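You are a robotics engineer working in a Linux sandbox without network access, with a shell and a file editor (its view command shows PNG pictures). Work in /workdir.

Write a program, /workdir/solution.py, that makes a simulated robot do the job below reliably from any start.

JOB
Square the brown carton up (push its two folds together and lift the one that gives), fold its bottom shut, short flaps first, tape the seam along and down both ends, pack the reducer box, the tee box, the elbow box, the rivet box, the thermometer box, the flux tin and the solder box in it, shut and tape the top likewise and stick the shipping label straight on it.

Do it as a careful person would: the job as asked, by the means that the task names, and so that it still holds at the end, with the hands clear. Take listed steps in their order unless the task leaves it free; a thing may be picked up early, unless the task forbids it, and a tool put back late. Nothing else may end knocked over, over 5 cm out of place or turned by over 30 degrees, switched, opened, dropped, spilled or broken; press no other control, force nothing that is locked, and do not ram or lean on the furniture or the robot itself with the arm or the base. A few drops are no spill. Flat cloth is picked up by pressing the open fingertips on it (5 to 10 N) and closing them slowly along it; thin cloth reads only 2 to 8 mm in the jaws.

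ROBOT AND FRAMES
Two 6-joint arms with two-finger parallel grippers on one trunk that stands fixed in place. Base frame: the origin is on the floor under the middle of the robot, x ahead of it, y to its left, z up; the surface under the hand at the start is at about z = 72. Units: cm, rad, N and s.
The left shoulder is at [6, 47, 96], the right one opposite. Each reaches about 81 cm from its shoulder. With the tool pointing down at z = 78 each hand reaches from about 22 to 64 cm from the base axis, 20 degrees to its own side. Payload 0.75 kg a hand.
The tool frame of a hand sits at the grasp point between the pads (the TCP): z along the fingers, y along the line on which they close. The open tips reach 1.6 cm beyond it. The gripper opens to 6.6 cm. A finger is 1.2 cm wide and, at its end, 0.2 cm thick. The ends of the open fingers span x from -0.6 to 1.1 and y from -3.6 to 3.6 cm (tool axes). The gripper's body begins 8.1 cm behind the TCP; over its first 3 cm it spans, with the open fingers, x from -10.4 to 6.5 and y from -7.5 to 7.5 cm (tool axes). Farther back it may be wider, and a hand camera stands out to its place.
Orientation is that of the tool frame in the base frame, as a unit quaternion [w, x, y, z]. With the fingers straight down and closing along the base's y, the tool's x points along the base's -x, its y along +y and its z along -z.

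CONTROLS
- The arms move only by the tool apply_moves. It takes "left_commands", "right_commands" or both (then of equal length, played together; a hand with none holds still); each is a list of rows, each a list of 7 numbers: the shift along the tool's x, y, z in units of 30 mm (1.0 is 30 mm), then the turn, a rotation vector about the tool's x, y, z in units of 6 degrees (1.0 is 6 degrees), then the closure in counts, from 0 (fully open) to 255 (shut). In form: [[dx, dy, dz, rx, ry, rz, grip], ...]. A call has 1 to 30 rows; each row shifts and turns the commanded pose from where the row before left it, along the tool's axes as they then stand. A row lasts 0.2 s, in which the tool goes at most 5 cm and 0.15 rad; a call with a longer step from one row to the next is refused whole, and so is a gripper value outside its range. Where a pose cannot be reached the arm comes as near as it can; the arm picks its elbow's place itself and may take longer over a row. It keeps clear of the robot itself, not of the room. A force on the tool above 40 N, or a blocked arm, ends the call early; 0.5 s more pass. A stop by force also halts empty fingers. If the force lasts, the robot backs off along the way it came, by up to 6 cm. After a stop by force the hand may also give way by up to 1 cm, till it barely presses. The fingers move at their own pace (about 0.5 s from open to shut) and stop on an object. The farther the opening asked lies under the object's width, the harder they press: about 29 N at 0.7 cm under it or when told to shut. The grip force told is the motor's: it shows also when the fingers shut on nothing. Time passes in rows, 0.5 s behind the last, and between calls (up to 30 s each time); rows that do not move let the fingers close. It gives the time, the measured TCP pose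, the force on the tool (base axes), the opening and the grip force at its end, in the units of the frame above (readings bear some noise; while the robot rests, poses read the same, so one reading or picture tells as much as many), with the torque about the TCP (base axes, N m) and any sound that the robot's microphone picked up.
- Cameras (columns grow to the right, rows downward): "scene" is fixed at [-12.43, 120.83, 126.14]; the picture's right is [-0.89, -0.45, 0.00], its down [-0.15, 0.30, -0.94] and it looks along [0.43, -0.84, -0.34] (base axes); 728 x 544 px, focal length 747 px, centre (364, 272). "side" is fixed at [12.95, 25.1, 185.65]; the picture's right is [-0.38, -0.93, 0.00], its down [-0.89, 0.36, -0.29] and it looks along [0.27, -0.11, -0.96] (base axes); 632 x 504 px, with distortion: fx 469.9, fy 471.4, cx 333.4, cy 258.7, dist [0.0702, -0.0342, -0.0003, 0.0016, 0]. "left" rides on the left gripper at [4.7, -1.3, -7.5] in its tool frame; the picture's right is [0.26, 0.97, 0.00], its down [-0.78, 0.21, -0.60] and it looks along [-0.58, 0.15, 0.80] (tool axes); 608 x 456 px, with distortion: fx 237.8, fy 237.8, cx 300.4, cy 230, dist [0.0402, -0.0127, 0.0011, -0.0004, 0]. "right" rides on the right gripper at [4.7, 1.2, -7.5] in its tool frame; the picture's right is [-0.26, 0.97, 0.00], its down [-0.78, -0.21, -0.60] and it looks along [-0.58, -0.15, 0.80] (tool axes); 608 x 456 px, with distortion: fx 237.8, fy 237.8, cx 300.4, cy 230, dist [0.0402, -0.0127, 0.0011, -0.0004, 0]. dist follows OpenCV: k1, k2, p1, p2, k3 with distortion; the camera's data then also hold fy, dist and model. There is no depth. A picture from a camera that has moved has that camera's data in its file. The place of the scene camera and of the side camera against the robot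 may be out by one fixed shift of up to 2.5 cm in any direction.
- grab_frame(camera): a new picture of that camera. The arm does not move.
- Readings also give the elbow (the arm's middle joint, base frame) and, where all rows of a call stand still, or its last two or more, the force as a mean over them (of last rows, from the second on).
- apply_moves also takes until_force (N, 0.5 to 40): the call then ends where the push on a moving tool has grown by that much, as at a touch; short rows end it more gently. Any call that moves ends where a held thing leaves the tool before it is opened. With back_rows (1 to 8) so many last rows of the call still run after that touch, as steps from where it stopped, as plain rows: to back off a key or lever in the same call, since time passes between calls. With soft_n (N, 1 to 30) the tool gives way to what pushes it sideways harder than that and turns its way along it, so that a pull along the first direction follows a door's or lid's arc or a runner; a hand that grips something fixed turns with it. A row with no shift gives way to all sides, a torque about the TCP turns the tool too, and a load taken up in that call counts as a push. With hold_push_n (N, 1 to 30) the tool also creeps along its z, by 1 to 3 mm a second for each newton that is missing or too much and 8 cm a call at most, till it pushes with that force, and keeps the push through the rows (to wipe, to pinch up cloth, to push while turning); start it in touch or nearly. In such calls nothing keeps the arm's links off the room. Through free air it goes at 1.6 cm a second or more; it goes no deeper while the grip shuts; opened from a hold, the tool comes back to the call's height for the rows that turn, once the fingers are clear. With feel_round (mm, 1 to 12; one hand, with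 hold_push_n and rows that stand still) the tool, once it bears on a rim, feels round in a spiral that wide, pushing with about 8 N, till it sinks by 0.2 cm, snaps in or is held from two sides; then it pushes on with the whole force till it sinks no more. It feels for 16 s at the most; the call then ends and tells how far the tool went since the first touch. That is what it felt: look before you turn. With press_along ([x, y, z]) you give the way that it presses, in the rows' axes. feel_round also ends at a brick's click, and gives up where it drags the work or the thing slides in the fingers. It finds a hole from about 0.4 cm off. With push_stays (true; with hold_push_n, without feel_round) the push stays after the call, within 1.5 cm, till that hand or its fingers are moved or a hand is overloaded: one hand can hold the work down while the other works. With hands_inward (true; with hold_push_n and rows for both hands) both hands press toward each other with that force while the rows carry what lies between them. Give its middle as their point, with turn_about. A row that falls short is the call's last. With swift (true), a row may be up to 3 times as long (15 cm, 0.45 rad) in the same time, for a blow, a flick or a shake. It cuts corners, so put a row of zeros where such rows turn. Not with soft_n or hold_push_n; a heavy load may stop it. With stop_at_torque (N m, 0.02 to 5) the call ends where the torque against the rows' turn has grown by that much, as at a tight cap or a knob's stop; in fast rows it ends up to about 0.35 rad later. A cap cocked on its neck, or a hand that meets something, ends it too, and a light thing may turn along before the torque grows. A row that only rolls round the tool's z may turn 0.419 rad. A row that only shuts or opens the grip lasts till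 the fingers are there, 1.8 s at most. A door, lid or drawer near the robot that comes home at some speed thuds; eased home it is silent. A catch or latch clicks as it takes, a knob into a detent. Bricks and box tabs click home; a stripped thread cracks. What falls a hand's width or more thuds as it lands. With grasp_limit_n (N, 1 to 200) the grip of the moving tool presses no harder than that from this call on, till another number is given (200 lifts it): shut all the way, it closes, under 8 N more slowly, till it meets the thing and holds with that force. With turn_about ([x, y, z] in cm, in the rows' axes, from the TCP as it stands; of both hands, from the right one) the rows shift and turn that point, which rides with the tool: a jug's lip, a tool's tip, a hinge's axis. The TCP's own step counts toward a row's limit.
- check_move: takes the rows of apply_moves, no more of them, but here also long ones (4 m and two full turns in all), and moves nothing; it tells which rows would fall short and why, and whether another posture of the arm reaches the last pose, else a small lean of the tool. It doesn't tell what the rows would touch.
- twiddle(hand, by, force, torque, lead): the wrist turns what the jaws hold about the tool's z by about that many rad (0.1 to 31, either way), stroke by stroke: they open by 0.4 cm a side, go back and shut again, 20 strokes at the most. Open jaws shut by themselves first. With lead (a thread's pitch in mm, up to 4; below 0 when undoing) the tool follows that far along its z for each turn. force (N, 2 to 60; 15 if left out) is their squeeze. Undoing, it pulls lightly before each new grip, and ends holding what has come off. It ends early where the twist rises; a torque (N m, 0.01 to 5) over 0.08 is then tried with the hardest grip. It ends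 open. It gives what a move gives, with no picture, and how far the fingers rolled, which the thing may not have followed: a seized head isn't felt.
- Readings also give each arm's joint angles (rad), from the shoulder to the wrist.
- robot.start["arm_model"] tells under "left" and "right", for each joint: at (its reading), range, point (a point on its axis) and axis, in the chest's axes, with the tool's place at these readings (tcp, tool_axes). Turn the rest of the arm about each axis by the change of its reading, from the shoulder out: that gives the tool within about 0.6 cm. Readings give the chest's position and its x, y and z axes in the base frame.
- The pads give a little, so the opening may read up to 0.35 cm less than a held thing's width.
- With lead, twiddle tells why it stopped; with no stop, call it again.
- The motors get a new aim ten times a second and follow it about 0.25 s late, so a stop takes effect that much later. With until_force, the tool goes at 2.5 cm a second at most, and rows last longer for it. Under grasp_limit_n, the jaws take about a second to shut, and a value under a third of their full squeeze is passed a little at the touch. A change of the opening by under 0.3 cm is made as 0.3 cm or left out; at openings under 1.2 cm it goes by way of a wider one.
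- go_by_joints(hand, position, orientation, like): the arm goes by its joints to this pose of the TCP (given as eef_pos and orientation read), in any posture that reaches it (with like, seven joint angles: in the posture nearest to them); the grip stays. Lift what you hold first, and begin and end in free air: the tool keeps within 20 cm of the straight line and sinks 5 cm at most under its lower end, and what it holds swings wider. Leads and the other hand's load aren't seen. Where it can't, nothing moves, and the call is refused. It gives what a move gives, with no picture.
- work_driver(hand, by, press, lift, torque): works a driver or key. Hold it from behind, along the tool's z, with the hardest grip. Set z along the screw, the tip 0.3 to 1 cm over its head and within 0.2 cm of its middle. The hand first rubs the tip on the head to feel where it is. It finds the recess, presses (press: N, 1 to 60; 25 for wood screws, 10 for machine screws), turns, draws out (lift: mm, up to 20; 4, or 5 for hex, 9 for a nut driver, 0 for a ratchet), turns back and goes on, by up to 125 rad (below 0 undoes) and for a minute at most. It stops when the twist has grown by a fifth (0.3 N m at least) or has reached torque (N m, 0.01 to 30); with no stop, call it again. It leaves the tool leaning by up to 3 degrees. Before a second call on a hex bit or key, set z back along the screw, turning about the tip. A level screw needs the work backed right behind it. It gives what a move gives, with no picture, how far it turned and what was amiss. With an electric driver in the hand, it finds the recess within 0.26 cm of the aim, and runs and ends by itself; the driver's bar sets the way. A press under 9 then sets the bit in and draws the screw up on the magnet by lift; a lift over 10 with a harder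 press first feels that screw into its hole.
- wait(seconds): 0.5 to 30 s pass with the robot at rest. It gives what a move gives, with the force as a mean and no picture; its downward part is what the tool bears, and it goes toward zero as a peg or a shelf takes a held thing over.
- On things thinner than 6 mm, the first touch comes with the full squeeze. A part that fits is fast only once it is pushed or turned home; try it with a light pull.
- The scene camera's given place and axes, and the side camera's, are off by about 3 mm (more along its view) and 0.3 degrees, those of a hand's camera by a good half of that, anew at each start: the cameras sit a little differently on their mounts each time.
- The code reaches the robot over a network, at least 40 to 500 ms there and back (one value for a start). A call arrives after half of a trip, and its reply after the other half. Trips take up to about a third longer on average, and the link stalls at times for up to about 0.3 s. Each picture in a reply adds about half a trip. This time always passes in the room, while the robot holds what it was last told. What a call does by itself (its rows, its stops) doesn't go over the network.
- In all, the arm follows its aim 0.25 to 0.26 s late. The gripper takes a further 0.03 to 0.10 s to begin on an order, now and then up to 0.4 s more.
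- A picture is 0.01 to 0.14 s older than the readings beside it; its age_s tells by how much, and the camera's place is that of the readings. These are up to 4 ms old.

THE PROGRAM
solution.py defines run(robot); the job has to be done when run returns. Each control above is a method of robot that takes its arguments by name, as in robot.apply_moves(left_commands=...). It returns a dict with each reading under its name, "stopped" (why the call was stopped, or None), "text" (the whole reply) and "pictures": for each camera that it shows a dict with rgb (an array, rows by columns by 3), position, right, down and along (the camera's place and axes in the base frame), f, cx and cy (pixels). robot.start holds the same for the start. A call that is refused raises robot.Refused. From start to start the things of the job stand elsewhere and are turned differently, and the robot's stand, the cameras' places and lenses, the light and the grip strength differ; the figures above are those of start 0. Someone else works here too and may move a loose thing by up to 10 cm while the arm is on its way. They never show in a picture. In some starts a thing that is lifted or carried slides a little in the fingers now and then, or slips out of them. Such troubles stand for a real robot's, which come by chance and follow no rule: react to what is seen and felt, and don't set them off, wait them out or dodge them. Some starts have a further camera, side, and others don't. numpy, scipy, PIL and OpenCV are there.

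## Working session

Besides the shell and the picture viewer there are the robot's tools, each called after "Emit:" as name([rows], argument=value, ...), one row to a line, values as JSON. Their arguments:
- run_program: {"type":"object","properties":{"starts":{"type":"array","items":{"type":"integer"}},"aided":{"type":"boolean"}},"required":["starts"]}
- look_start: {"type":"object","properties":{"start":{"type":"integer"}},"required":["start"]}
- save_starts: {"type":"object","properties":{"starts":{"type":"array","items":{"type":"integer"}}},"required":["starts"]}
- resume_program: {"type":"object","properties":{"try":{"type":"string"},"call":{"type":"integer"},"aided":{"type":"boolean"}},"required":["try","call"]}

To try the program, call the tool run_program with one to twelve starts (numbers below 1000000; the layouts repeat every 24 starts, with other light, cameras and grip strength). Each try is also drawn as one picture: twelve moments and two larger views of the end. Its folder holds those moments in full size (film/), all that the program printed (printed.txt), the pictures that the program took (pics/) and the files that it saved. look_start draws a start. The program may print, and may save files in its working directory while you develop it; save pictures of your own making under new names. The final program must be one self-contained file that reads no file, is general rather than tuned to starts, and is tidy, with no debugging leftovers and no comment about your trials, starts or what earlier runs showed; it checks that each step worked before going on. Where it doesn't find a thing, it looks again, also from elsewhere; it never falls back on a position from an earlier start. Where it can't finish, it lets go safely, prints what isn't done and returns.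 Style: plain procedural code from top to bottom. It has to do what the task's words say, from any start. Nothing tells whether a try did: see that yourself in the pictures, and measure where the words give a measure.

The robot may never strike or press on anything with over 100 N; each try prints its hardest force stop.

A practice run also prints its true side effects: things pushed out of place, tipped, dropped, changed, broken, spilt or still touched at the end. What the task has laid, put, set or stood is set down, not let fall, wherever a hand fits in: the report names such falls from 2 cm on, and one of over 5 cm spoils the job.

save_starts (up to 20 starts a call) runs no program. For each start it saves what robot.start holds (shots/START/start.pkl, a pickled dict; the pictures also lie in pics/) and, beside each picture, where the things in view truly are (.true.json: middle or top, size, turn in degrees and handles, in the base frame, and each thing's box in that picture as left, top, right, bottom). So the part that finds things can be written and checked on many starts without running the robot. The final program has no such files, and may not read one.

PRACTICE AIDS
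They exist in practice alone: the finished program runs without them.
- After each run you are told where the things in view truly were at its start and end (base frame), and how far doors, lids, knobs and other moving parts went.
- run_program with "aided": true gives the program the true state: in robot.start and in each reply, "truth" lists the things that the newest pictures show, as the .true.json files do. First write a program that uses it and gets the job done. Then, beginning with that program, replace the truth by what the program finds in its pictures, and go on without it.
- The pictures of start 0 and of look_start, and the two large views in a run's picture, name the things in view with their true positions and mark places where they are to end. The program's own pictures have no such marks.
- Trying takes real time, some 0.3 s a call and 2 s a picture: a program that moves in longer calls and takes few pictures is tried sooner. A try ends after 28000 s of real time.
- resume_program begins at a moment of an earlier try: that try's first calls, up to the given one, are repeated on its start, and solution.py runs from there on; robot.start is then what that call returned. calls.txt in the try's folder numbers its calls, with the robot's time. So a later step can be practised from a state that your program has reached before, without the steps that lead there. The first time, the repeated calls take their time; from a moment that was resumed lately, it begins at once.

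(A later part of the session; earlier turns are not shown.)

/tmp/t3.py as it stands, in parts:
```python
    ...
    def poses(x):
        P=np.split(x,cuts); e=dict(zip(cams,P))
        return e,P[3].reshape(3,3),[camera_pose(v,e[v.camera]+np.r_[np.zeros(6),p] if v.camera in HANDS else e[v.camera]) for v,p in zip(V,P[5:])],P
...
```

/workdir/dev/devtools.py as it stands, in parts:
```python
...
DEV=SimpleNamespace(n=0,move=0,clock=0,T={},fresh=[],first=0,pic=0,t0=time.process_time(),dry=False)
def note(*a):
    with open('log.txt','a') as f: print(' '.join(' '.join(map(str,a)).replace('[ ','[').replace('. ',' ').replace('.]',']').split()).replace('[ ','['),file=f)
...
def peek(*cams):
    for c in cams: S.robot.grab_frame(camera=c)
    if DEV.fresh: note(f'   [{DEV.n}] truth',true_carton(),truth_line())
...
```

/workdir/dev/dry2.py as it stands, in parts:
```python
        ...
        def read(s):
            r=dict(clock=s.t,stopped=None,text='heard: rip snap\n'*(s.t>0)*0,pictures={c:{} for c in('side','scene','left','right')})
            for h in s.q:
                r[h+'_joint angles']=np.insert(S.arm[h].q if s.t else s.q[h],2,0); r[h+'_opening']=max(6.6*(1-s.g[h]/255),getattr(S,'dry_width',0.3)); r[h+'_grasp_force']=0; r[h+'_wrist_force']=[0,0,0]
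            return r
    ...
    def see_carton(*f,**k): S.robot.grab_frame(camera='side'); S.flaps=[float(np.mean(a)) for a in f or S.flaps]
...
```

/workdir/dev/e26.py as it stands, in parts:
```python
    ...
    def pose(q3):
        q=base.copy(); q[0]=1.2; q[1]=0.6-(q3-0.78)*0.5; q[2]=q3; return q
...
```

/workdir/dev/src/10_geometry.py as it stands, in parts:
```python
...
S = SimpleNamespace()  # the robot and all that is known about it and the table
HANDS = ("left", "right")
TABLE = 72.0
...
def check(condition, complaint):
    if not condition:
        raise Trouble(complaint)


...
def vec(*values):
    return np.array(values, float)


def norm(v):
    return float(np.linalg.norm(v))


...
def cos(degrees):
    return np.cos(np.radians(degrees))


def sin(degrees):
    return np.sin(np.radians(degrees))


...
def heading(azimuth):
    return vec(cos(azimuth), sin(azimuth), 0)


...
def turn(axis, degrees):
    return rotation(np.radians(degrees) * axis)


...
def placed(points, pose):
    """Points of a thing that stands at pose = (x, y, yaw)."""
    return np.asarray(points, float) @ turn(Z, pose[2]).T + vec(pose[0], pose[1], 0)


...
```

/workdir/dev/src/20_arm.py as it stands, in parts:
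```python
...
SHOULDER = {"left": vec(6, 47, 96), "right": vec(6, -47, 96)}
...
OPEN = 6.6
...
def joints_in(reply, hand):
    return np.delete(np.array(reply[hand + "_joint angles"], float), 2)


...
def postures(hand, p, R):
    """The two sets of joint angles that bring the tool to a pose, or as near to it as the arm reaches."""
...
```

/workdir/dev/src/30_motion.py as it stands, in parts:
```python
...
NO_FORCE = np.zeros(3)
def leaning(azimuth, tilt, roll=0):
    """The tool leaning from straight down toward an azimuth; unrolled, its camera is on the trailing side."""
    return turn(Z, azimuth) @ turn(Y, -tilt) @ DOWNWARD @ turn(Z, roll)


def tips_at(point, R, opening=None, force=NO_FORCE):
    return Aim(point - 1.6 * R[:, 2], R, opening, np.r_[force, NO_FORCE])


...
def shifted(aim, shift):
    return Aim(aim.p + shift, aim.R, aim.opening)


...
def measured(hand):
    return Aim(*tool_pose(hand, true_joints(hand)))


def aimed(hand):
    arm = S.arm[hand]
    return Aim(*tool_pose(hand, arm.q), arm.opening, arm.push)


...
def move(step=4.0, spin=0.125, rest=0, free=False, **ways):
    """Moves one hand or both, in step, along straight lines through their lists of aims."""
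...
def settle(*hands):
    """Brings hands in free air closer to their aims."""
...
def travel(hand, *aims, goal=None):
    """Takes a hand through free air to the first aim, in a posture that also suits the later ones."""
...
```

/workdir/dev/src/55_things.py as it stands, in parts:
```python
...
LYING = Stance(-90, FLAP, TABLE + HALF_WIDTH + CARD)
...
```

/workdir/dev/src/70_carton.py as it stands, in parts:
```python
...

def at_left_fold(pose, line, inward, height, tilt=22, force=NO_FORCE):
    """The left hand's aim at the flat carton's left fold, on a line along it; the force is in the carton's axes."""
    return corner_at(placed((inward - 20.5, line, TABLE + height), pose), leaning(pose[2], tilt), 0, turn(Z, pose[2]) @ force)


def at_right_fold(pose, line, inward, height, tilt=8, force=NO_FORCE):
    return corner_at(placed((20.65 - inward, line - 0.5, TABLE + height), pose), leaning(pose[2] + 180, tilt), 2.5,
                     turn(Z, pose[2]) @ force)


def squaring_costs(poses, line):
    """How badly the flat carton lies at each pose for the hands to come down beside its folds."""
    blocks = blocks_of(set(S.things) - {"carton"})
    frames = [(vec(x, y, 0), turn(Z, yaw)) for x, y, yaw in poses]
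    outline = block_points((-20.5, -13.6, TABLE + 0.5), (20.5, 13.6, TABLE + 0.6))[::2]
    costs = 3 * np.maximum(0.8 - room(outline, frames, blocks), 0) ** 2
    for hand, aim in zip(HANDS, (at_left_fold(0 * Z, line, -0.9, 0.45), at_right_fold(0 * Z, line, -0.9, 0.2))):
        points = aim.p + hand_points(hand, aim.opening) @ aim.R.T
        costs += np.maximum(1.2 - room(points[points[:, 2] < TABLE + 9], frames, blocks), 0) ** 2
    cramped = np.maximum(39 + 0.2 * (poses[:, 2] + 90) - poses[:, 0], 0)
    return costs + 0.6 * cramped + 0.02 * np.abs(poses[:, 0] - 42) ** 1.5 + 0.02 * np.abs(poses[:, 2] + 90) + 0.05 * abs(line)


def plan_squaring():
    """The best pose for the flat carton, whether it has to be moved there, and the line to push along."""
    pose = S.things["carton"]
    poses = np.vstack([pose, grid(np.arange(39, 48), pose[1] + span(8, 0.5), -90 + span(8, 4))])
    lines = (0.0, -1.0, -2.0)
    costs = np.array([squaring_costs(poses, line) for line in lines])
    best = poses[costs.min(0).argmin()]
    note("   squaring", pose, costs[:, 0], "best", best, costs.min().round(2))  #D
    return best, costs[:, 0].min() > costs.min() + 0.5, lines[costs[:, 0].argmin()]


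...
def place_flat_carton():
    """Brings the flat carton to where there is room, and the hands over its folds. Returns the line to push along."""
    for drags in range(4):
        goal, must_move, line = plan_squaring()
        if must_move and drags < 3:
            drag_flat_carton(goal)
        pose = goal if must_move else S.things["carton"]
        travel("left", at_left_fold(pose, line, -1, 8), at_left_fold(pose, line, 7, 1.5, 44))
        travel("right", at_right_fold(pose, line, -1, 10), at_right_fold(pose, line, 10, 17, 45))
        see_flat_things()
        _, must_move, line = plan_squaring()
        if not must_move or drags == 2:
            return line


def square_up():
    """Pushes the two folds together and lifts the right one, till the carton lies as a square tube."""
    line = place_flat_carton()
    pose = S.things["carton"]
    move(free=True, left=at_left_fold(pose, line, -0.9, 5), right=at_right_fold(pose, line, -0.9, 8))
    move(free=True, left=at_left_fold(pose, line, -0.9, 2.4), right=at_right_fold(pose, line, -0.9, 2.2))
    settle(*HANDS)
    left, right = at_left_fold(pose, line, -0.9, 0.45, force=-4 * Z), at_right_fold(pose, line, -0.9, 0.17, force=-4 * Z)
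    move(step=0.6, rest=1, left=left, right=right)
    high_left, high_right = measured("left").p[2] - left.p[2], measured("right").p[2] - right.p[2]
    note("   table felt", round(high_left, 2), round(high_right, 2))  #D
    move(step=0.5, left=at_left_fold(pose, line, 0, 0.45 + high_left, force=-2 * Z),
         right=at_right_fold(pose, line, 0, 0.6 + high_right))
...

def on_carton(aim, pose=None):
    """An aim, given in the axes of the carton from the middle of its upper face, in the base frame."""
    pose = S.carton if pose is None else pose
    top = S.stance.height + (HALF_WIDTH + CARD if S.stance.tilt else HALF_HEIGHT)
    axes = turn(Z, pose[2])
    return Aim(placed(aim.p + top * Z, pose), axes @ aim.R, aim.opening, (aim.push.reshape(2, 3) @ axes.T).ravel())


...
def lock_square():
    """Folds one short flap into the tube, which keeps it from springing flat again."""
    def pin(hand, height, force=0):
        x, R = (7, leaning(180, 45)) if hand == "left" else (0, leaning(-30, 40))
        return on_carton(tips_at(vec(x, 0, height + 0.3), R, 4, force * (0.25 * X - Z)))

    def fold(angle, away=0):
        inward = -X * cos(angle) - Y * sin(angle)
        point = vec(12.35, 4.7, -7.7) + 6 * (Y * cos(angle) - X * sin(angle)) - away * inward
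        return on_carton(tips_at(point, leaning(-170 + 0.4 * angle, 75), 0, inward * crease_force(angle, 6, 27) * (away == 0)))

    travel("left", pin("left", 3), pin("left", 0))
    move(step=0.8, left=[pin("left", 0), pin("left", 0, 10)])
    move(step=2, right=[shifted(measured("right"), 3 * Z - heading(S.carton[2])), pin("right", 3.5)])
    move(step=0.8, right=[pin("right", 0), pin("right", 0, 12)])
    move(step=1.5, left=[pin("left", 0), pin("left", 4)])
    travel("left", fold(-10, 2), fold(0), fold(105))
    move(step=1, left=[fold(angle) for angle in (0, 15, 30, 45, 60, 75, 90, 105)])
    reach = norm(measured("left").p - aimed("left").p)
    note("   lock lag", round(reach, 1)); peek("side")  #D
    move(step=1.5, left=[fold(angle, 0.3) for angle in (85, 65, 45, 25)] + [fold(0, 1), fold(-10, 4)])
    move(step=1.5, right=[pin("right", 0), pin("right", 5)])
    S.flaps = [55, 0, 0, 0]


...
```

```bash
cd /workdir; for r in 012 013 014; do echo == $r; grep -E "^\[|truth" runs/${r}_start8/log.txt | sed 's/q\[[^]]*\]//g; s/red tape gun[^]]*\][^]]*\]//; s/\[24.0, 10.1, 0.4\]//' | cut -c1-190 | tail -14; done; grep -h "blocked" runs/*/log.txt | cut -c1-260 | head -20
```

```text
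== 012
[20 28] in l p[40.2 16.7 73.9] d[0.9 2.1 -0.1] a2 F[-9. 19. 13.] o0.0  r p[40.3 -25.4 74.4] d[1.3 -3.3 -0.5] a5 F[-0. -17. -3.] o0.0 
   truth  brown carton:[42.0, 4.4, 72.2] y-90.0 t0  left wall=2 left b=0  back wall=178 left t=0 front b=0
[22 30] up l p[40.3 16.6 73.9] d[1. 2.1 -0.1] a2 F[-7. 19. 12.] o0.0  r p[40. -25.4 75. ] d[1. -3.2 -0.9] a5 F[5. -12. -7.] o0.0 
   truth  brown carton:[41.9, 4.4, 72.4] y-90.0 t1  left wall=2 left b=0  back wall=178 left t=0 front b=0
[24 32] up l p[40.3 16.7 73.8] d[1. 2.1 -0.2] a2 F[-6. 18. 11.] o0.0  r p[39.9 -25.3 75.9] d[0.9 -3.2 -0.9] a5 F[5. -12. -5.] o0.0 
   truth  brown carton:[41.9, 4.4, 72.7] y-91.0 t2  left wall=2 left b=0  back wall=178 left t=0 front b=0
[26 34] up l p[40.4 16.7 73.9] d[1.1 2.1 -0.1] a2 F[-6. 18. 11.] o0.0  r p[40. -25.3 77. ] d[1. -3.2 -0.8] a5 F[6. -10. -4.] o0.0 
   truth  brown carton:[42.0, 4.4, 73.0] y-91.0 t4  left wall=2 left b=0  back wall=178 left t=0 front b=0
[28 36] up l p[40.5 16.6 73.9] d[1.2 2.1 -0.1] a2 F[-5. 16. 10.] o0.0  r p[40. -25. 78.1] d[1. -2.9 -0.7] a4 F[2. -11. -1.] o0.0 
   truth  brown carton:[42.0, 4.4, 73.3] y-91.0 t5  left wall=2 left b=0  back wall=178 left t=0 front b=0
[30 39] up l p[40.5 16.7 73.9] d[1.2 2.1 -0.1] a2 F[-4. 16. 11.] o0.0  r p[40.1 -24.7 80.3] d[1.1 -2.6 -0.5] a4 F[-1. -12. -4.] o0.0 
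   truth  brown carton:[42.1, 4.5, 74.0] y-91.0 t9  left wall=2 left b=0  back wall=178 left t=0 front b=0
[32 41] up l p[40.6 16.6 73.9] d[1.3 2.1 -0.1] a2 F[-4. 16. 10.] o0.0  r p[40.2 -24.3 82.6] d[1.2 -2.2 -0.2] a3 F[-0. -11. -2.] o0.0 
   truth  brown carton:[42.2, 4.6, 74.7] y-91.0 t12  left wall=2 left b=0 back wall=178 left t=0  front b=0
== 013
[57 87] settle r p[41.6 -23.2 75.4] d[-0. -0.1 -0. ] a0 F[2. 1. 1.] o0.0 
[58 89] down l p[38.6 19.7 74.9] d[0.1 -0. 1. ] a0 F[-14. 12. 25.] o0.1  r p[41.6 -23. 74.3] d[0. 0.1 0.1] a0 F[-2. -3. 3.] o0.0 
[59 90] in l p[38.9 19.5 74.9] d[0.3 0.6 1. ] a0 F[-13. 15. 26.] o0.1  r p[41.7 -22.8 74.2] d[0.2 -0.4 0. ] a0 F[-4. -6. 3.] o0.0 
[60 92] in l p[39. 19.3 75. ] d[0.4 0.4 1.1] a1 F[-8. 16. 24.] o0.1  r p[41.7 -22.8 74.2] d[0.1 -0.5 0.1] a1 F[-2. -12. 4.] o0.0 
[61 93] in l p[36.9 15.7 74.8] d[-1.7 -3.2 0.9] a3 F[-4. 4. 3.] o0.0  r p[40. -19.5 74.4] d[-1.6 2.9 0.3] a4 F[-2. -7. 1.] o0.0 
   truth  brown carton:[41.0, 10.1, 72.2] y-86.0 t0  left wall=2 left b=0 front b=0 back wall=178 left t=0 back b=0
[63 95] in l p[36.2 14.3 75. ] d[-2.4 -4.6 1.1] a5 F[-4. 4. 2.] o0.0  r p[39.3 -18.1 74.6] d[-2.3 4.3 0.4] a6 F[-2. -6. -0.] o0.0 
   truth  brown carton:[40.6, 11.5, 72.3] y-86.0 t0  left wall=2 left b=0 front b=0 back wall=178 left t=0 back b=0
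[65 97] in l p[36.2 14.2 75. ] d[-2.3 -4.7 1.1] a5 F[-3. 4. 2.] o0.0  r p[38.8 -17.2 75.7] d[-2.7 5.2 0.6] a8 F[2. 4. -4.] o0.0 
   truth  brown carton:[40.6, 11.5, 72.2] y-86.0 t0  left wall=2 left b=0 front b=0 back wall=178 back b=0 left t=0
[67 99] in l p[36.3 14.2 75. ] d[-2.3 -4.7 1.1] a5 F[-3. 4. 2.] o0.0  r p[38.6 -17.2 77.6] d[-2.9 5.2 0.5] a7 F[4. 4. -5.] o0.0 
   truth  brown carton:[40.6, 11.5, 72.2] y-86.0 t0  left wall=2 left b=0 front b=0 back wall=178 back b=0 left t=0
[69 104] back l p[38.3 19.9 79.4] d[-0.2 0.1 -0.2] a0 F[4. -5. -5.] o0.0  r p[41.3 -23.4 79.1] d[-0.3 -0.2 -0.3] a1 F[2. 3. -4.] o0.0 
   truth  brown carton:[40.6, 11.5, 72.2] y-86.0 t0  left wall=2 left b=0  front b=0 left t=0 front t=0
== 014
   truth  brown carton:[43.6, 0.4, 76.7] y-90.0 t22  left wall=2 left b=0 back wall=178 left t=0 front b=0 back b=0
[26 40] th80 l p[39.8 10. 74. ] d[0.7 0.4 0.1] a1 F[1. 2. 3.] o4.0  r p[38.9 -20.5 90.7] d[0.4 -0.3 0.4] a1 F[-3. -4. 2.] o0.0 
   truth  brown carton:[41.9, -3.3, 72.5] y-89.0 t2  left wall=75 left b=0 right wall=75 right b=-0 left t=0 back wall=105
[28 42] th90 l p[39.8 10. 74.1] d[0.7 0.3 0.1] a1 F[2. 2. 5.] o4.0  r p[38.9 -17.7 90.7] d[0.4 -0.3 0.1] a1 F[-3. -4. 3.] o0.0 
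   truth  brown carton:[41.9, -3.4, 72.3] y-89.0 t1  left wall=86 left b=0 right wall=86 right b=-0 left t=0 back wall=94
[30 44] th100 l p[40. 10.2 74. ] d[0.9 0.6 0.1] a1 F[-0. 4. 3.] o4.0  r p[40. -16.1 90.5] d[1.5 -1.7 0.2] a3 F[-3. -12. 3.] o0.0 
   truth  brown carton:[42.0, -3.4, 72.2] y-90.0 t0  left wall=92 left b=0 right wall=92 right b=-0 left t=0 back wall=88
[32 47] th110 l p[40.5 11. 74. ] d[1.4 1.4 0.1] a2 F[-4. 15. 8.] o4.0  r p[42. -15. 90.4] d[3.5 -3.4 0.9] a6 F[-5. -23. 12.] o0.0 
   truth  brown carton:[42.8, -3.7, 72.2] y-89.0 t0  left wall=97 right wall=97 left b=0 right b=-0 back wall=83 left t=0
[34 51] th90 l p[40.5 11. 74. ] d[1.4 1.4 0.1] a2 F[-1. 9. 10.] o4.0  r p[38.6 -17.5 90.5] d[0.1 -0.1 -0.1] a0 F[4. 4. -4.] o0.0 
   truth  brown carton:[43.0, -2.5, 72.2] y-90.0 t0  left wall=84 left b=0 right b=-0 right wall=84 left t=0 back wall=96
[36 54] off r p[38.4 -22.5 91.6] d[-0.1 -0.1 0. ] a1 F[5. 2. -3.] o0.0 
   truth  brown carton:[43.0, -2.5, 72.2] y-90.0 t0  left wall=37 left b=0 back b=0 back wall=143 left t=0 right b=-0
   truth  brown carton:[43.0, -2.5, 72.2] y-90.0 t0  left wall=37 left b=0 back b=0 back wall=143 left t=0 front b=0
[118 211] fold l p[39.4 -0.1 98.1] d[0. 0. 0.] a0 F[2. -4. 2.] o0.0 q[1. 0.3 1.6 -0.4 0.3 0.3] r p[46.3 -17.7 97.6] d[0. 0. 0.] a0 F[-2. -2. -1.] o0.0 q[0.4 0.4 1.5 0.8 1.2 -1.8] STOP row 4 (right hand): the arm was blocked (hand on something outside);
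[120 215] fold l p[40.2 -0.6 95.7] d[0. 0. 0.] a0 F[3. -4. 1.] o0.0 q[1. 0.4 1.6 -0.3 0.4 0.2] r p[47.6 -18.7 94.6] d[0. 0. 0.] a0 F[1. -1. -1.] o0.0 q[0.3 0.4 1.5 0.8 1.2 -1.7] STOP row 10 (right hand): the arm was blocked (hand on something outside);
[106 192] fold l p[40.1 15.9 93.1] d[0. 0. 0.] a0 F[-2. 1. 0.] o2.1 q[1.1 0.3 2. -1.6 1. 1.3] STOP row 6 (left hand): the arm was blocked; the commanded pose is now the
[33 57] square_up:1194 l p[47 16.4 73.7] d[0.2 -0.4 0 ] a3 F[-1 0 -0] o0.00 r p[38.2 -24.7 74.9] d[-0.4 0.5 -2.1] a2 F[-2 -2 3] o2.50 STOP row 4 (left hand): the arm was blocked (hand on something outside); the commanded pose is now the m
TROUBLE square the carton up stopped in row 4 (left hand): the arm was blocked (hand on something outside); the commanded pose is now the measured one
```

```bash
cd /workdir; python3 - <<'E'
import pickle,glob
K=pickle.load(open(glob.glob('runs/065_start8/ck/02_*')[0],'rb'))
for k in ('left wall','right wall','back wall','brown carton','left bottom flap','tape board','order board'):
    print(k,K['T'].get(k))
E
cat runs/065_start22/calls.txt | tail -8 | cut -c1-400
```

```text
left wall {'name': 'brown carton left wall', 'centre': [42.3, 8.4, 79.5], 'moves': 'turns', 'axis': [-1.0, 0.02, 0.0], 'pivot': [42.1, 3.5, 86.5], 'now': 34.6, 'shut_open': [90.0, 0.0]}
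right wall {'name': 'brown carton right wall', 'centre': [41.7, -14.3, 88.1], 'moves': 'turns', 'axis': [-1.0, 0.02, 0.0], 'pivot': [41.9, -9.4, 81.1], 'now': 34.6, 'shut_open': [90.0, 0.0]}
back wall {'name': 'brown carton back wall', 'centre': [41.9, -7.6, 91.0], 'moves': 'turns', 'axis': [-1.0, 0.02, 0.0], 'pivot': [41.6, -18.8, 95.3], 'now': 145.4, 'shut_open': [90.0, 0.0]}
brown carton {'name': 'brown carton', 'centre': [42.1, 1.7, 76.6], 'size': [24.0, 10.1, 0.4], 'yaw': -91.0, 'tilt': 22, 'foot_top_z': [72.0, 81.1]}
left bottom flap {'name': 'brown carton left bottom flap', 'centre': [33.3, 8.6, 79.5], 'handles': [[29.8, 7.1, 81.8]], 'moves': 'turns', 'axis': [-0.01, -0.56, 0.83], 'pivot': [37.6, 8.5, 79.5], 'now': 0.0, 'shut_open': [90.0, 0.0]}
tape board {'name': 'tape board', 'centre': [46.9, -43.6, 72.6], 'size': [27.0, 34.0, 1.2], 'yaw': -80.0, 'tilt': 0, 'foot_top_z': [72.0, 73.2]}
order board {'name': 'order board', 'centre': [38.8, 34.4, 72.6], 'size': [21.0, 32.0, 1.2], 'yaw': 7.0, 'tilt': 0, 'foot_top_z': [72.0, 73.2]}
28 49.8 s apply_moves
29 50.8 s apply_moves
30 52.5 s apply_moves
31 53.5 s apply_moves
32 55.6 s apply_moves
33 56.9 s apply_moves
34 57.0 s grab_frame
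35 57.2 s grab_frame
```

```bash
cd /workdir; for r in 014 015; do echo == $r; grep -E "^\[|truth" runs/${r}_start8/log.txt | sed 's/q\[[^]]*\]//g; s/red tape gun[^]]*\][^]]*\]//; s/\[24.0, 10.1, 0.4\]//; s/\(left\|right\|back\|front\) [tb]=-\?0//g' | cut -c1-190 | sed -n '/ down /,/th35/p'; done; sed -n '/^def run/,$p' runs/014_start8/solution.py | tail -20;  sed -n '/^def run/,$p' runs/012_start8/solution.py | tail -16
```

```text
== 014
[9 17] down l p[39.5 17.7 75.2] d[0.4 -0.4 1.4] a1 F[-9. 7. 26.] o4.1  r p[38.8 -26.1 74.6] d[0.3 0.1 0.2] a1 F[-1. -1. 4.] o0.0 
[10 18] in l p[39.4 17.1 74.6] d[0.3 -0.4 0.7] a1 F[-2. 0. 8.] o4.0  r p[38.8 -25.5 74.5] d[0.3 0. 0.1] a1 F[-3. -3. 3.] o0.0 
[11 20] th2 l p[39.3 16.9 74.4] d[0.2 -0.6 0.5] a2 F[-1. 11. 6.] o4.0  r p[38.7 -25.3 74.5] d[0.2 0.3 0.1] a0 F[-2. -9. 3.] o0.0 
[12 22] th2 l p[39.3 16.9 74.4] d[0.2 -0.6 0.5] a2 F[2. 17. 6.] o4.0  r p[38.7 -25.3 74.4] d[0.2 0.2 0.1] a1 F[-0. -17. 1.] o0.0 
   truth  brown carton:[41.2, 4.6, 72.2] y-90.0 t0  left wall=2   back wall=178  
[14 24] th6 l p[39.3 16.8 74.4] d[0.2 -0.6 0.5] a2 F[-1. 17. 9.] o4.0  r p[38.2 -25.3 75.3] d[-0.3 0.3 -0.3] a1 F[4. -14. -7.] o0.0 
   truth  brown carton:[41.0, 4.5, 72.5] y-91.0 t1  left wall=2   back wall=178  
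[16 26] th12 l p[39.3 16.8 74.4] d[0.2 -0.4 0.5] a2 F[-5. 16. 10.] o4.0  r p[38.2 -25.3 77. ] d[-0.3 0.2 -0.3] a1 F[4. -9. -5.] o0.0 
   truth  brown carton:[41.1, 4.5, 73.0] y-91.0 t4  left wall=2   back wall=178  
[18 28] th20 l p[39.5 16.5 74.4] d[0.4 -0.1 0.5] a1 F[-6. 13. 10.] o4.0  r p[38.2 -25.2 79.4] d[-0.3 0.2 -0.2] a1 F[4. -5. -4.] o0.0 
   truth  brown carton:[41.2, 4.2, 73.6] y-91.0 t7  left wall=2  back wall=178   
[20 31] th35 l p[40. 15.4 74.4] d[0.9 0.7 0.5] a1 F[-7. 14. 12.] o4.0  r p[38.6 -25.7 83.3] d[0.1 -0.4 -0.2] a1 F[4. -3. -2.] o0.0 
== 015
[10 18] down l p[40.6 16.8 74. ] d[0.2 -0. 0.5] a0 F[-11. 9. 16.] o0.0  r p[38.3 -27.4 74.2] d[-0.1 0.1 0.1] a0 F[-3. -2. 3.] o2.5 
[11 19] in l p[40.8 16.6 74. ] d[0.4 0.5 0.3] a1 F[-12. 12. 17.] o0.0  r p[38.6 -26.9 74.3] d[0.2 0.1 0.2] a1 F[-4. -2. 2.] o2.5 
[12 21] th2 l p[40.8 15.9 74.1] d[0.4 -0.3 0.4] a1 F[-2. 10. 6.] o0.0  r p[38.5 -26.1 74.4] d[0.1 0.9 0.3] a1 F[-0. -7. 2.] o2.5 
[13 22] th2 l p[40.8 15.8 74. ] d[0.4 -0.3 0.3] a1 F[-3. 22. 6.] o0.0  r p[38.5 -26.2 74.3] d[0.1 0.8 0.2] a1 F[-4. -19. 2.] o2.5 
   truth  brown carton:[40.1, 3.3, 72.2] y-91.0 t0  left wall=2  back wall=178   
[15 24] th6 l p[40.8 15.8 74. ] d[0.4 -0.3 0.3] a2 F[-0. 22. 4.] o0.0  r p[38.2 -26.1 75.2] d[-0.2 0.8 -0.1] a2 F[4. -16. -6.] o2.5 
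   truth  brown carton:[40.0, 3.2, 72.2] y-91.0 t0  left wall=5  back wall=175   
[17 26] th12 l p[40.7 15.7 74. ] d[0.3 -0.1 0.2] a1 F[-3. 21. 7.] o0.0  r p[37.9 -26.1 76.9] d[-0.5 0.8 -0.1] a2 F[1. -14. -5.] o2.5 
   truth  brown carton:[39.8, 3.0, 72.2] y-91.0 t0  left wall=10   back wall=170  
[19 29] th20 l p[40.7 15. 73.9] d[0.3 -0.2 0.2] a1 F[-4. 14. 5.] o0.0  r p[38.1 -26.1 79.2] d[-0.3 0.7 -0.1] a1 F[-0. -9. -4.] o2.5 
   truth  brown carton:[39.9, 2.4, 72.2] y-91.0 t0  left wall=18   back wall=162  
[21 32] th35 l p[40.7 13.2 74. ] d[0.3 -0.1 0.3] a0 F[-5. 9. 6.] o0.0  r p[38.1 -26.6 82.9] d[-0.3 0.3 -0.2] a1 F[4. -2. -3.] o2.5 
    Lf=C-12*ex-2*ey; Rf=Lf+41*ex
    def HL(t): return hand(yaw,t)
    def HR(t): return rv(np.radians(t)*ey)@rv(np.radians(22)*ex)@frame(-Z,-ex)
    RL=HL(18); RR=HR(30); zl=0.35; zr=1.1
    go('above',joint=True,free=True,left=at(Lf-1.2*ex+6*Z,RL,gcount(4)),right=at(Rf+1.0*ex+6*Z,RR))
    go('low',free=True,left=at(Lf-1.2*ex+2*Z,RL),right=at(Rf+1.0*ex+2*Z,RR)); settle('left','right')
    go('down',step=0.6,left=at(Lf-1.2*ex+zl*Z,RL),right=at(Rf+0.9*ex+zr*Z,RR))
    Lf=Lf-0.6*ex; Rf=Rf+0.2*ex
    go('in',step=0.5,left=at(Lf+zl*Z,RL),right=at(Rf+zr*Z,RR))
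    for th,F in ((2,10),(2,18),(6,18),(12,14),(20,8),(35,4),(50,3),(65,2),(80,1),(90,1),(100,1),(110,1),(90,1)):
        t=np.radians(th); sh=min(8.5,17*(1-np.cos(t))*0.9)
        RL=HL(np.interp(th,[35,80],[18,44])); RR=HR(np.interp(th,[20,90],[30,45]))
        go(f'th{th}',step=0.6,left=at(Lf+sh*ex+np.interp(th,[35,80],[zl,0.8])*Z,RL,None,F*ex),right=at(Rf+(sh-17*(1-np.cos(t)))*ex+(zr-0.6+17*np.sin(t))*Z,RR,None,-F*ex))
        if F!=10: snap('scene'); state()
    ck('square')
    go('off',step=0.5,right=(S.cmd['right'][0]+5*ex+1*Z,))
    snap('scene'); state()
    S.r=robot.wait(seconds=5); S.n+=1
    snap('scene','side'); state()
    dump()
    C,ex,ey,yaw=cart()
    Lf=C-12*ex-1.5*ey; Rf=Lf+41*ex
    def HL(t): return rv(-np.radians(t)*ey)@rv(np.radians(10)*ex)@frame(-Z,-ex)
    def HR(t): return rv(np.radians(t)*ey)@rv(np.radians(22)*ex)@frame(-Z,-ex)
    RL=HL(10); RR=HR(20)
    go('above',joint=True,free=True,left=at(Lf-1.2*ex+6*Z,RL),right=at(Rf+0.9*ex+6*Z,RR))
    go('low',free=True,left=at(Lf-1.2*ex+2*Z,RL),right=at(Rf+0.9*ex+2*Z,RR)); settle('left','right')
    go('down',step=0.6,left=at(Lf-1.2*ex+0.45*Z,RL),right=at(Rf+0.9*ex+0.55*Z,RR))
    ck('atfolds')
    for k in (0.5,1,1.5,2,2.5,3):
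        go('in',step=0.5,left=at(Lf+0.7*k*ex+0.45*Z,RL),right=at(Rf-k*ex+(0.55+0.3*k)*Z,RR))
        snap('scene'); state()
    for k in (1,2,3,4,6,8):
        go('up',step=0.5,left=at(Lf+2.1*ex+0.45*Z,RL),right=at(Rf-3*ex+(1.45+k)*Z,RR))
        snap('scene'); state()
    dump()
```

```bash
cd /workdir
python3 - <<'E'
import re
p='dev/src/70_carton.py'; s=open(p).read()
a=s.index('def at_right_fold'); b=s.index('def squaring_costs')
s=s[:a]+'''def at_right_fold(pose, line, inward, height, force=NO_FORCE):
    """The open right hand with one fingertip hooked over the right fold, and the other at a height over the carton."""
    middle = vec(20.6 - inward - OPEN / 2 * cos(HOOK_TILT), line, TABLE + height - OPEN / 2 * sin(HOOK_TILT))
    return tips_at(placed(middle, pose), leaning(pose[2] + 180, HOOK_TILT, 90), OPEN, turn(Z, pose[2]) @ force)


'''+s[b:]
s=s.replace('''def at_left_fold(''','''FLAT_HEIGHT, HOOK_TILT = 1.3, 8


def at_left_fold(''')
s=s.replace("at_right_fold(0 * Z, line, -0.9, 0.2)","at_right_fold(0 * Z, line, -0.9, FLAT_HEIGHT)")
s=s.replace("return costs + 0.6 * cramped + 0.02 * np.abs(poses[:, 0] - 42) ** 1.5 + 0.02 * np.abs(poses[:, 2] + 90) + 0.05 * abs(line)",
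 "across = np.column_stack([-sin(poses[:, 2]), cos(poses[:, 2])])\n    lever = np.max([((poses[:, :2] - shoulder[:2]) * across).sum(1) + line for shoulder in SHOULDER.values()], 0)\n    return costs + 0.6 * cramped + 0.15 * np.maximum(lever - 32, 0) + 0.02 * np.abs(poses[:, 0] - 41) + 0.02 * abs(line)")
s=s.replace("lines = (0.0, -1.0, -2.0)","lines = (-2.0, -3.0, -4.0)")
s=s.replace("at_right_fold(pose, line, 10, 17, 45))","at_right_fold(pose, line, 10, 17))")
a=s.index('    move(free=True, left=at_left_fold(pose, line, -0.9, 5)'); b=s.index('def on_carton')
s=s[:a]+'''    move(free=True, left=at_left_fold(pose, line, -0.9, 5), right=at_right_fold(pose, line, -0.9, 7))
    move(free=True, left=at_left_fold(pose, line, -0.9, 2.4), right=at_right_fold(pose, line, -0.9, 3.2))
    settle(*HANDS)
    left, right = at_left_fold(pose, line, -0.9, 0.45, force=-3 * Z), at_right_fold(pose, line, -0.9, FLAT_HEIGHT, -3 * Z)
    move(step=0.6, rest=1, left=left, right=right)
    high_left, high_right = measured("left").p[2] - left.p[2], measured("right").p[2] - right.p[2]
    note("   table felt", round(high_left, 2), round(high_right, 2))  #D
    move(step=0.5, left=at_left_fold(pose, line, 0, 0.45 + high_left), right=at_right_fold(pose, line, 0, FLAT_HEIGHT + 0.1 + high_right))

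    def lift(*stages):
        ways = {"left": [], "right": []}
        for angle, force, down in stages:
            shortening = 17 * (1 - cos(angle))
            slide = min(7, 0.9 * shortening)
            ways["left"].append(at_left_fold(pose, line, slide, high_left + np.interp(angle, (35, 80), (0.45, 1.5)),
                                             np.interp(angle, (35, 80), (22, 44)), force * X))
            ways["right"].append(at_right_fold(pose, line, shortening - slide, high_right + 0.8 + 17 * sin(angle), -force * X - down * Z))
        move(step=0.8, **ways)
        overshoot = (measured("left").p - aimed("left").p - measured("right").p + aimed("right").p) @ heading(pose[2])
        note("   overshoot", stages[-1], round(overshoot, 1), "lead", [(round(norm(S.arm[h].sent[0] - S.reply[h + "_eef_pos"]), 1), round(postures(h, *S.arm[h].sent)[0][0] - joints_in(S.reply, h)[0], 3)) for h in HANDS]); peek("side"); note("   tilt", DEV.T["brown carton"]["tilt"])  #D
        check(overshoot < 3, "a finger has slipped off the carton's fold")

    lift((2, 10, 0), (2, 14, 0), (8, 14, -2))
    for force in (17, 20, 23, 26, 29):  #D
        lift((8, force, -1))  #D
    lift((14, 22, 1), (22, 18, 4))
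    lift((35, 10, 4), (50, 7, 4))
    lift((65, 5, 5), (80, 4, 7), (90, 4, 14))
    S.stance, S.flaps, S.carton = LYING, [0, 0, 0, 0], vec(*placed((-1.8, 0, 0), pose)[:2], pose[2] + 180)
    del S.things["carton"]
    move(step=1.5, left=[shifted(aimed("left"), heading(S.carton[2]) + 0.5 * Z), shifted(aimed("left"), 3 * heading(S.carton[2]) + 10 * Z)])
    see_carton()


'''+s[b:]
a=s.index('    def pin(hand, height, force=0):'); b=s.index('    def fold(angle, away=0):')
s=s[:a]+s[b:]
a=s.index('    travel("left", pin("left", 3)'); b=s.index('    travel("left", fold(-10, 2)')
s=s[:a]+s[b:]
s=s.replace('''    move(step=1.5, right=[pin("right", 0), pin("right", 5)])''','''    peek("side")  #D
    move(step=1.5, right=[shifted(aimed("right"), 0.5 * Z - heading(S.carton[2])), shifted(aimed("right"), 6 * Z - 2 * heading(S.carton[2]))])
    peek("side")  #D''')
open(p,'w').write(s)
E
cat dev/build.py; cat dev/dry2.py; cat dev/src/40_vision.py
```

```text
# build.py [stop_at | final]
import glob,sys,re
src=''.join(open(f).read()+'\n' for f in sorted(glob.glob('/workdir/dev/src/*.py')))
src=re.sub(r'\n{4,}','\n\n\n',src).rstrip()+'\n'
arg=sys.argv[1] if len(sys.argv)>1 else '99'
if arg=='final': out=''.join(l for l in src.splitlines(True) if not l.rstrip().endswith('#D'))
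else: out=src+open('/workdir/dev/devtools.py').read()+f'STOP_AT={arg}\n'
open('/workdir/solution.py','w').write(out); compile(out,'solution.py','exec'); print(len(out.splitlines()),'lines')
# dry2.py layouts... : runs solution.py (dev build) on a perfect kinematic robot; prints warnings
import sys,os,pickle,numpy as np,time,collections
D=f'/tmp/dry{os.getpid()}'; os.makedirs(D,exist_ok=True); os.chdir(D)
L=pickle.load(open('/workdir/dev/layouts.pkl','rb')); GUNS=pickle.load(open('/workdir/dev/guns.pkl','rb'))
def one(n):
    open('log.txt','w').close(); G={}; exec(compile(open('/workdir/solution.py').read(),'solution.py','exec'),G); g=type('g',(),{})(); vars(g).update(G); S=g.S; g.DEV.dry=True
    r0=pickle.load(open(f'/workdir/shots/{n}/start.pkl','rb')); T=L[n]
    class Fake:
        class Refused(Exception): pass
        def __init__(s): s.q={h:g.joints_in(r0,h) for h in g.HANDS}; s.g={h:0 for h in g.HANDS}; s.t=0; s.start=s.read()
        def read(s):
            r=dict(clock=s.t,stopped=None,text='heard: rip snap\n'*(s.t>0)*0,pictures={c:{} for c in('side','scene','left','right')})
            for h in s.q:
                r[h+'_joint angles']=np.insert(S.arm[h].q if s.t else s.q[h],2,0); r[h+'_opening']=max(6.6*(1-s.g[h]/255),getattr(S,'dry_width',0.3)); r[h+'_grasp_force']=0; r[h+'_wrist_force']=[0,0,0]
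            return r
        def apply_moves(s,**k):
            for h in s.q:
                if k.get(h+'_commands'): s.g[h]=k[h+'_commands'][-1][6]; m=len(k[h+'_commands'])
            s.t+=0.2*m+0.7; return s.read()
        def go_by_joints(s,hand,position,orientation,like):
            S.arm[hand].q=np.delete(like,2); s.t+=4; g.note('   HOP',g.callers(),hand); return s.read()
        def grab_frame(s,camera): s.t+=2; return {}
    def survey():
        P=lambda k,d=0:g.vec(*T[k]['centre'][:2],T[k]['yaw']+d)
        S.things={k:P(k) for k in g.ITEMS}; c=P('brown carton'); S.things['carton']=g.vec(*g.placed((8.5,0,0),c)[:2],c[2])
        a,b=S.things['reducer box'],S.things['solder box']; yaw=g.azimuth_of(a-b)-90; S.things['order board']=g.vec(*g.placed((5.2,0,0),g.vec(*((a+b)/2)[:2],yaw))[:2],yaw)
        gun=g.vec(*GUNS[n][0][:2],GUNS[n][1]); S.things['tape gun']=gun; S.things['label feeder']=g.vec(*g.placed((7.2,-15.8,0),gun)[:2],gun[2]); S.things['tape board']=g.vec(*g.placed((0.23,-8.8,0),gun)[:2],gun[2]-90)
        for h in g.HANDS: g.travel(h,g.lookout(h,*g.LOOKOUTS[-1]))
    G['STEPS'][0]=(G['STEPS'][0][0],survey)
    drag=G['drag_flat_carton']
    def d(goal): drag(goal); S.things['carton']=goal.copy()
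    def see_carton(*f,**k): S.robot.grab_frame(camera='side'); S.flaps=[float(np.mean(a)) for a in f or S.flaps]
    G.update(drag_flat_carton=d,see_flat_things=lambda:None,see_carton=see_carton,report=lambda r:None,peek=lambda *c:None)
    if os.path.exists('/workdir/dev/drystubs.py'): exec(open('/workdir/dev/drystubs.py').read(),dict(G=G,g=g,S=S,T=T,np=np))
    f=Fake(); t0=time.time(); G['run'](f); out=[]
    for l in open('log.txt'):
        if any(k in l for k in os.environ.get('K','CLEAR LIMIT MARGIN ROUTE SINGULAR STRETCH TROUBLE HOP').split()): out.append(l.strip()[:150])
    print(f'== {n} time {f.t:.0f} cpu {time.time()-t0:.0f}',*out,sep='\n  ',flush=True)
for n in map(int,sys.argv[1:]): one(n)

# ---------------------------------------------------------------- pictures

def view_from(camera, picture, reply):
    """A picture with its camera's pose and the images that the searches work on."""
    view = SimpleNamespace(camera=camera, picture=picture, R=np.column_stack(
        [picture["right"], picture["down"], picture["along"]]), t=np.array(picture["position"], float))
    view.told = view.R, view.t
    if camera in HANDS:
        view.q = joints_in(reply, camera)
        p, R = tool_pose(camera, view.q)
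        view.told = R.T @ view.R, R.T @ (view.t - p)
    view.R, view.t = camera_pose(view, S.errors[camera])
    red, green, blue = cv2.split(np.log(cv2.GaussianBlur(picture["rgb"].astype(np.float32), (0, 0), 1.0) + 4))
    view.light, view.warmth = (red + green + blue) / 3, red - blue
    view.green = green - 0.6 * red - 0.4 * blue
    dark = (picture["rgb"].max(2) < 55).astype(np.uint8)
    view.dark = cv2.dilate(dark, np.ones((5, 5), np.uint8)) > 0
    return view


def look(camera):
    return view_from(camera, S.robot.grab_frame(camera=camera)["pictures"][camera], S.reply)


def camera_pose(view, error, play=0):
    """Where a camera truly is, given its turn and shift on its mount and, for a hand, the tool's error."""
    R, t = view.told[0] @ rotation(error[:3]), view.told[1] + error[3:6]
    if view.camera not in HANDS:
        return R, t
    p, tool = tool_pose(view.camera, view.q + joint_offsets(view.camera, error) + play)
    return tool @ R, p + tool @ t


def project(view, points, pose=None):
    """Pixels of points; those outside the lens's field land far outside the picture."""
    R, t = pose or (view.R, view.t)
    local = (points - t) @ R
    depth = np.maximum(local[..., 2], 1e-3)
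    x, y = local[..., 0] / depth, local[..., 1] / depth
    c = view.picture
    k1, k2, p1, p2, k3 = c.get("dist", np.zeros(5))
    r2 = np.minimum(x * x + y * y, 3.0)
    gain = 1 + r2 * (k1 + r2 * (k2 + r2 * k3))
    u = x * gain + 2 * p1 * x * y + p2 * (r2 + 2 * x * x)
    v = y * gain + 2 * p2 * x * y + p1 * (r2 + 2 * y * y)
    pixels = np.stack([c["f"] * u + c["cx"], c.get("fy", c["f"]) * v + c["cy"]], -1)
    return np.where(local[..., 2:] > 1, np.clip(pixels, -5000, 5000), -5000)


def sample(image, pixels):
    """The image's values at the pixels; NaN outside it."""
    rows = pixels.reshape(-1, pixels.shape[-2], 2).astype(np.float32)
    values = [cv2.remap(image, part, None, cv2.INTER_LINEAR, borderValue=(np.nan,) * 4)
              for part in np.array_split(rows, len(rows) // 30000 + 1)]
    return np.concatenate(values).reshape(pixels.shape[:-1] + image.shape[2:])


def across(view, points, tangents, pose=None):
    """Pixels of points on edges, and unit vectors across these edges in the picture."""
    pixels = project(view, points, pose)
    along = project(view, points + 0.1 * tangents, pose) - pixels
    normals = np.stack([-along[..., 1], along[..., 0]], -1)
    return pixels, normals / (np.linalg.norm(normals, axis=-1, keepdims=True) + 1e-9)


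def line(a, b, spacing=1.0):
    """Rows along an edge, short of its ends: point, tangent, and the side on which card lies if that is known."""
    a, b = np.asarray(a, float), np.asarray(b, float)
    count = max(2, int(round(norm(b - a) / spacing)))
    return np.array([np.r_[a + (b - a) * (i + 0.5) / count, unit(b - a), 0] for i in range(count)])


def edges_at(edges, pose):
    return placed(edges[:, :3], pose), edges[:, 3:6] @ turn(Z, pose[2]).T


def slopes(image):
    return [cv2.Sobel(image.astype(np.float32), -1, *order, scale=1 / 8) for order in ((1, 0), (0, 1))]


def edge_image(view, blur):
    """Per pixel: the doubled direction across its edge, as long as that edge is clear, and the way into card."""
    doubled, strength = 0, 0
    for image in (view.light, 0.6 * view.warmth, 1.5 * view.green):
        dx, dy = slopes(image - cv2.GaussianBlur(image, (0, 0), 3))
        doubled, strength = doubled + np.dstack([dx * dx - dy * dy, 2 * dx * dy]), strength + dx * dx + dy * dy
    strongest = cv2.dilate(strength, np.ones((5, 5), np.uint8))
    edges = doubled / (strongest[..., None] + 0.02 ** 2) * np.hypot(1, 1.3 * blur)
    _, warmth, green = S.wood[view.camera]
    card = np.clip((view.green - green) / 0.04, 0, 1) * np.clip((view.warmth - warmth + 0.25) / 0.15, 0, 1)
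    inward = np.dstack(slopes(card)) * 2.5 * np.hypot(1.5, blur)
    return cv2.GaussianBlur(np.dstack([edges, inward]).astype(np.float32), (0, 0), blur)


def block_faces(low, high):
    """The top and the sides of a block, each as a corner and two sides."""
    low, high = vec(*low), vec(*high)
    dx, dy, dz = np.diag(high - low)
    return [(high, -dx, -dy), (high, -dx, -dz), (high, -dy, -dz), (low, dx, dz), (low, dy, dz)]


def rims(faces, spacing=1.0):
    sides = [(a, a + step) for o, u, v in faces for a, step in ((o, u), (o, v), (o + u, v), (o + v, u))]
    return np.unique(np.vstack([line(a, b, spacing) for a, b in sides]).round(2), axis=0)


def ring(middle, radius, spacing=0.7):
    corners = [vec(*middle) + radius * heading(a) for a in np.linspace(0, 360, int(np.pi * radius / spacing) + 1)]
    return np.vstack([line(a, b, spacing) for a, b in zip(corners, corners[1:])])


def hidden(points, faces, eye, margin):
    """Whether the eye's ray to each point meets a face at least the margin before it."""
    rays = points - eye
    met = np.zeros(len(points), bool)
    for o, u, v in faces:
        to_face = np.linalg.inv(np.column_stack([u, v, unit(np.cross(u, v))]))
        start, step = to_face @ (eye - o), rays @ to_face.T
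        share = -start[2] / (step[:, 2] + 1e-9)
        inside = (np.abs(start[:2] + share[:, None] * step[:, :2] - 0.5) < 0.51).all(1)
        met |= inside & (share > 0) & ((1 - share) * np.linalg.norm(rays, axis=1) > margin)
    return met


def in_sight(edges, faces, eye):
    return edges[~hidden(edges[:, :3], faces, eye, 0.7)]


def card_edges(edges, faces, eye):
    """The edges in sight of a thing of card, with the side on which it lies for those that outline it."""
    edges = in_sight(edges, faces, eye)
    side = np.cross(edges[:, :3] - eye, edges[:, 3:6])
    side *= 0.6 / (np.linalg.norm(side, axis=1, keepdims=True) + 1e-9)
    edges[:, 6] = np.subtract(*[1.0 * hidden(edges[:, :3] + way * side, faces, eye, -99) for way in (1, -1)])
    return edges


def search(views, parts_for, pose, reach, swing, step):
    """Tries poses round the given one for the best fit of a thing's edges to the pictures.

    parts_for(eye) lists the thing's parts as seen from there, each as a list of the shapes it may take.
    Returns the pose, the number of each part's shape, and the share of the edges that was seen.
    """
    shifts = grid(span(reach, step), span(reach, step), [0])
    sights = []
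    for view in views:
        parts = parts_for((view.t - vec(pose[0], pose[1], 0)) @ turn(Z, pose[2]))
        shapes = [shape for part in parts for shape in part]
        edges = np.vstack(shapes)
        points, tangents = edges_at(edges, pose)
        rays = (points - view.t) / np.linalg.norm(points - view.t, axis=1, keepdims=True)
        broadside = np.linalg.norm(np.cross(rays, tangents), axis=1, keepdims=True)
        owner = broadside * np.repeat(np.eye(len(shapes)), [len(shape) for shape in shapes], 0)
        blur = 0.5 + 0.4 * step * view.picture["f"] / norm(view.t - vec(pose[0], pose[1], TABLE))
        sights.append((view, edges, owner, edge_image(view, blur)))
    cuts = np.cumsum([len(part) for part in parts])[:-1]
    best = (-np.inf,)
    for yaw in pose[2] + span(swing, 4 * step):
        score, count = 0, 0
        for view, edges, owner, image in sights:
            points, tangents = edges_at(edges, (pose[0], pose[1], yaw))
            nx, ny = across(view, points, tangents)[1].T
            seen = sample(image, project(view, points + shifts[:, None]))
            edge = np.maximum(seen[..., 0] * (nx * nx - ny * ny) + seen[..., 1] * 2 * nx * ny, 0)
            outline = np.clip((seen[..., 2] * nx + seen[..., 3] * ny) * edges[:, 6], -0.2, 1)
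            score = score + np.nan_to_num(edge + outline - 0.15) @ owner
            count = count + np.isfinite(edge[len(edge) // 2]) @ owner
        scores = np.split(score, cuts, 1)
        total = sum(part.max(1) for part in scores)
        i = total.argmax()
        if total[i] > best[0]:
            chosen = [int(part[i].argmax()) for part in scores]
            share = 0.15 + total[i] / max(1, sum(part[k] for part, k in zip(np.split(count, cuts), chosen)))
            best = (total[i], vec(pose[0] + shifts[i, 0], pose[1] + shifts[i, 1], yaw), chosen, float(share))
    return best[1:]


def locate(views, edges_for, pose, reach=1.5, swing=6):
    """The pose of a rigid thing near the given one, and the share of its edges that was seen."""
    pose = search(views, lambda eye: [[edges_for(eye)]], pose, reach, swing, 0.3)[0]
    pose, _, share = search(views, lambda eye: [[edges_for(eye)]], pose, 0.4, min(swing, 2), 0.1)
    return pose, share
```

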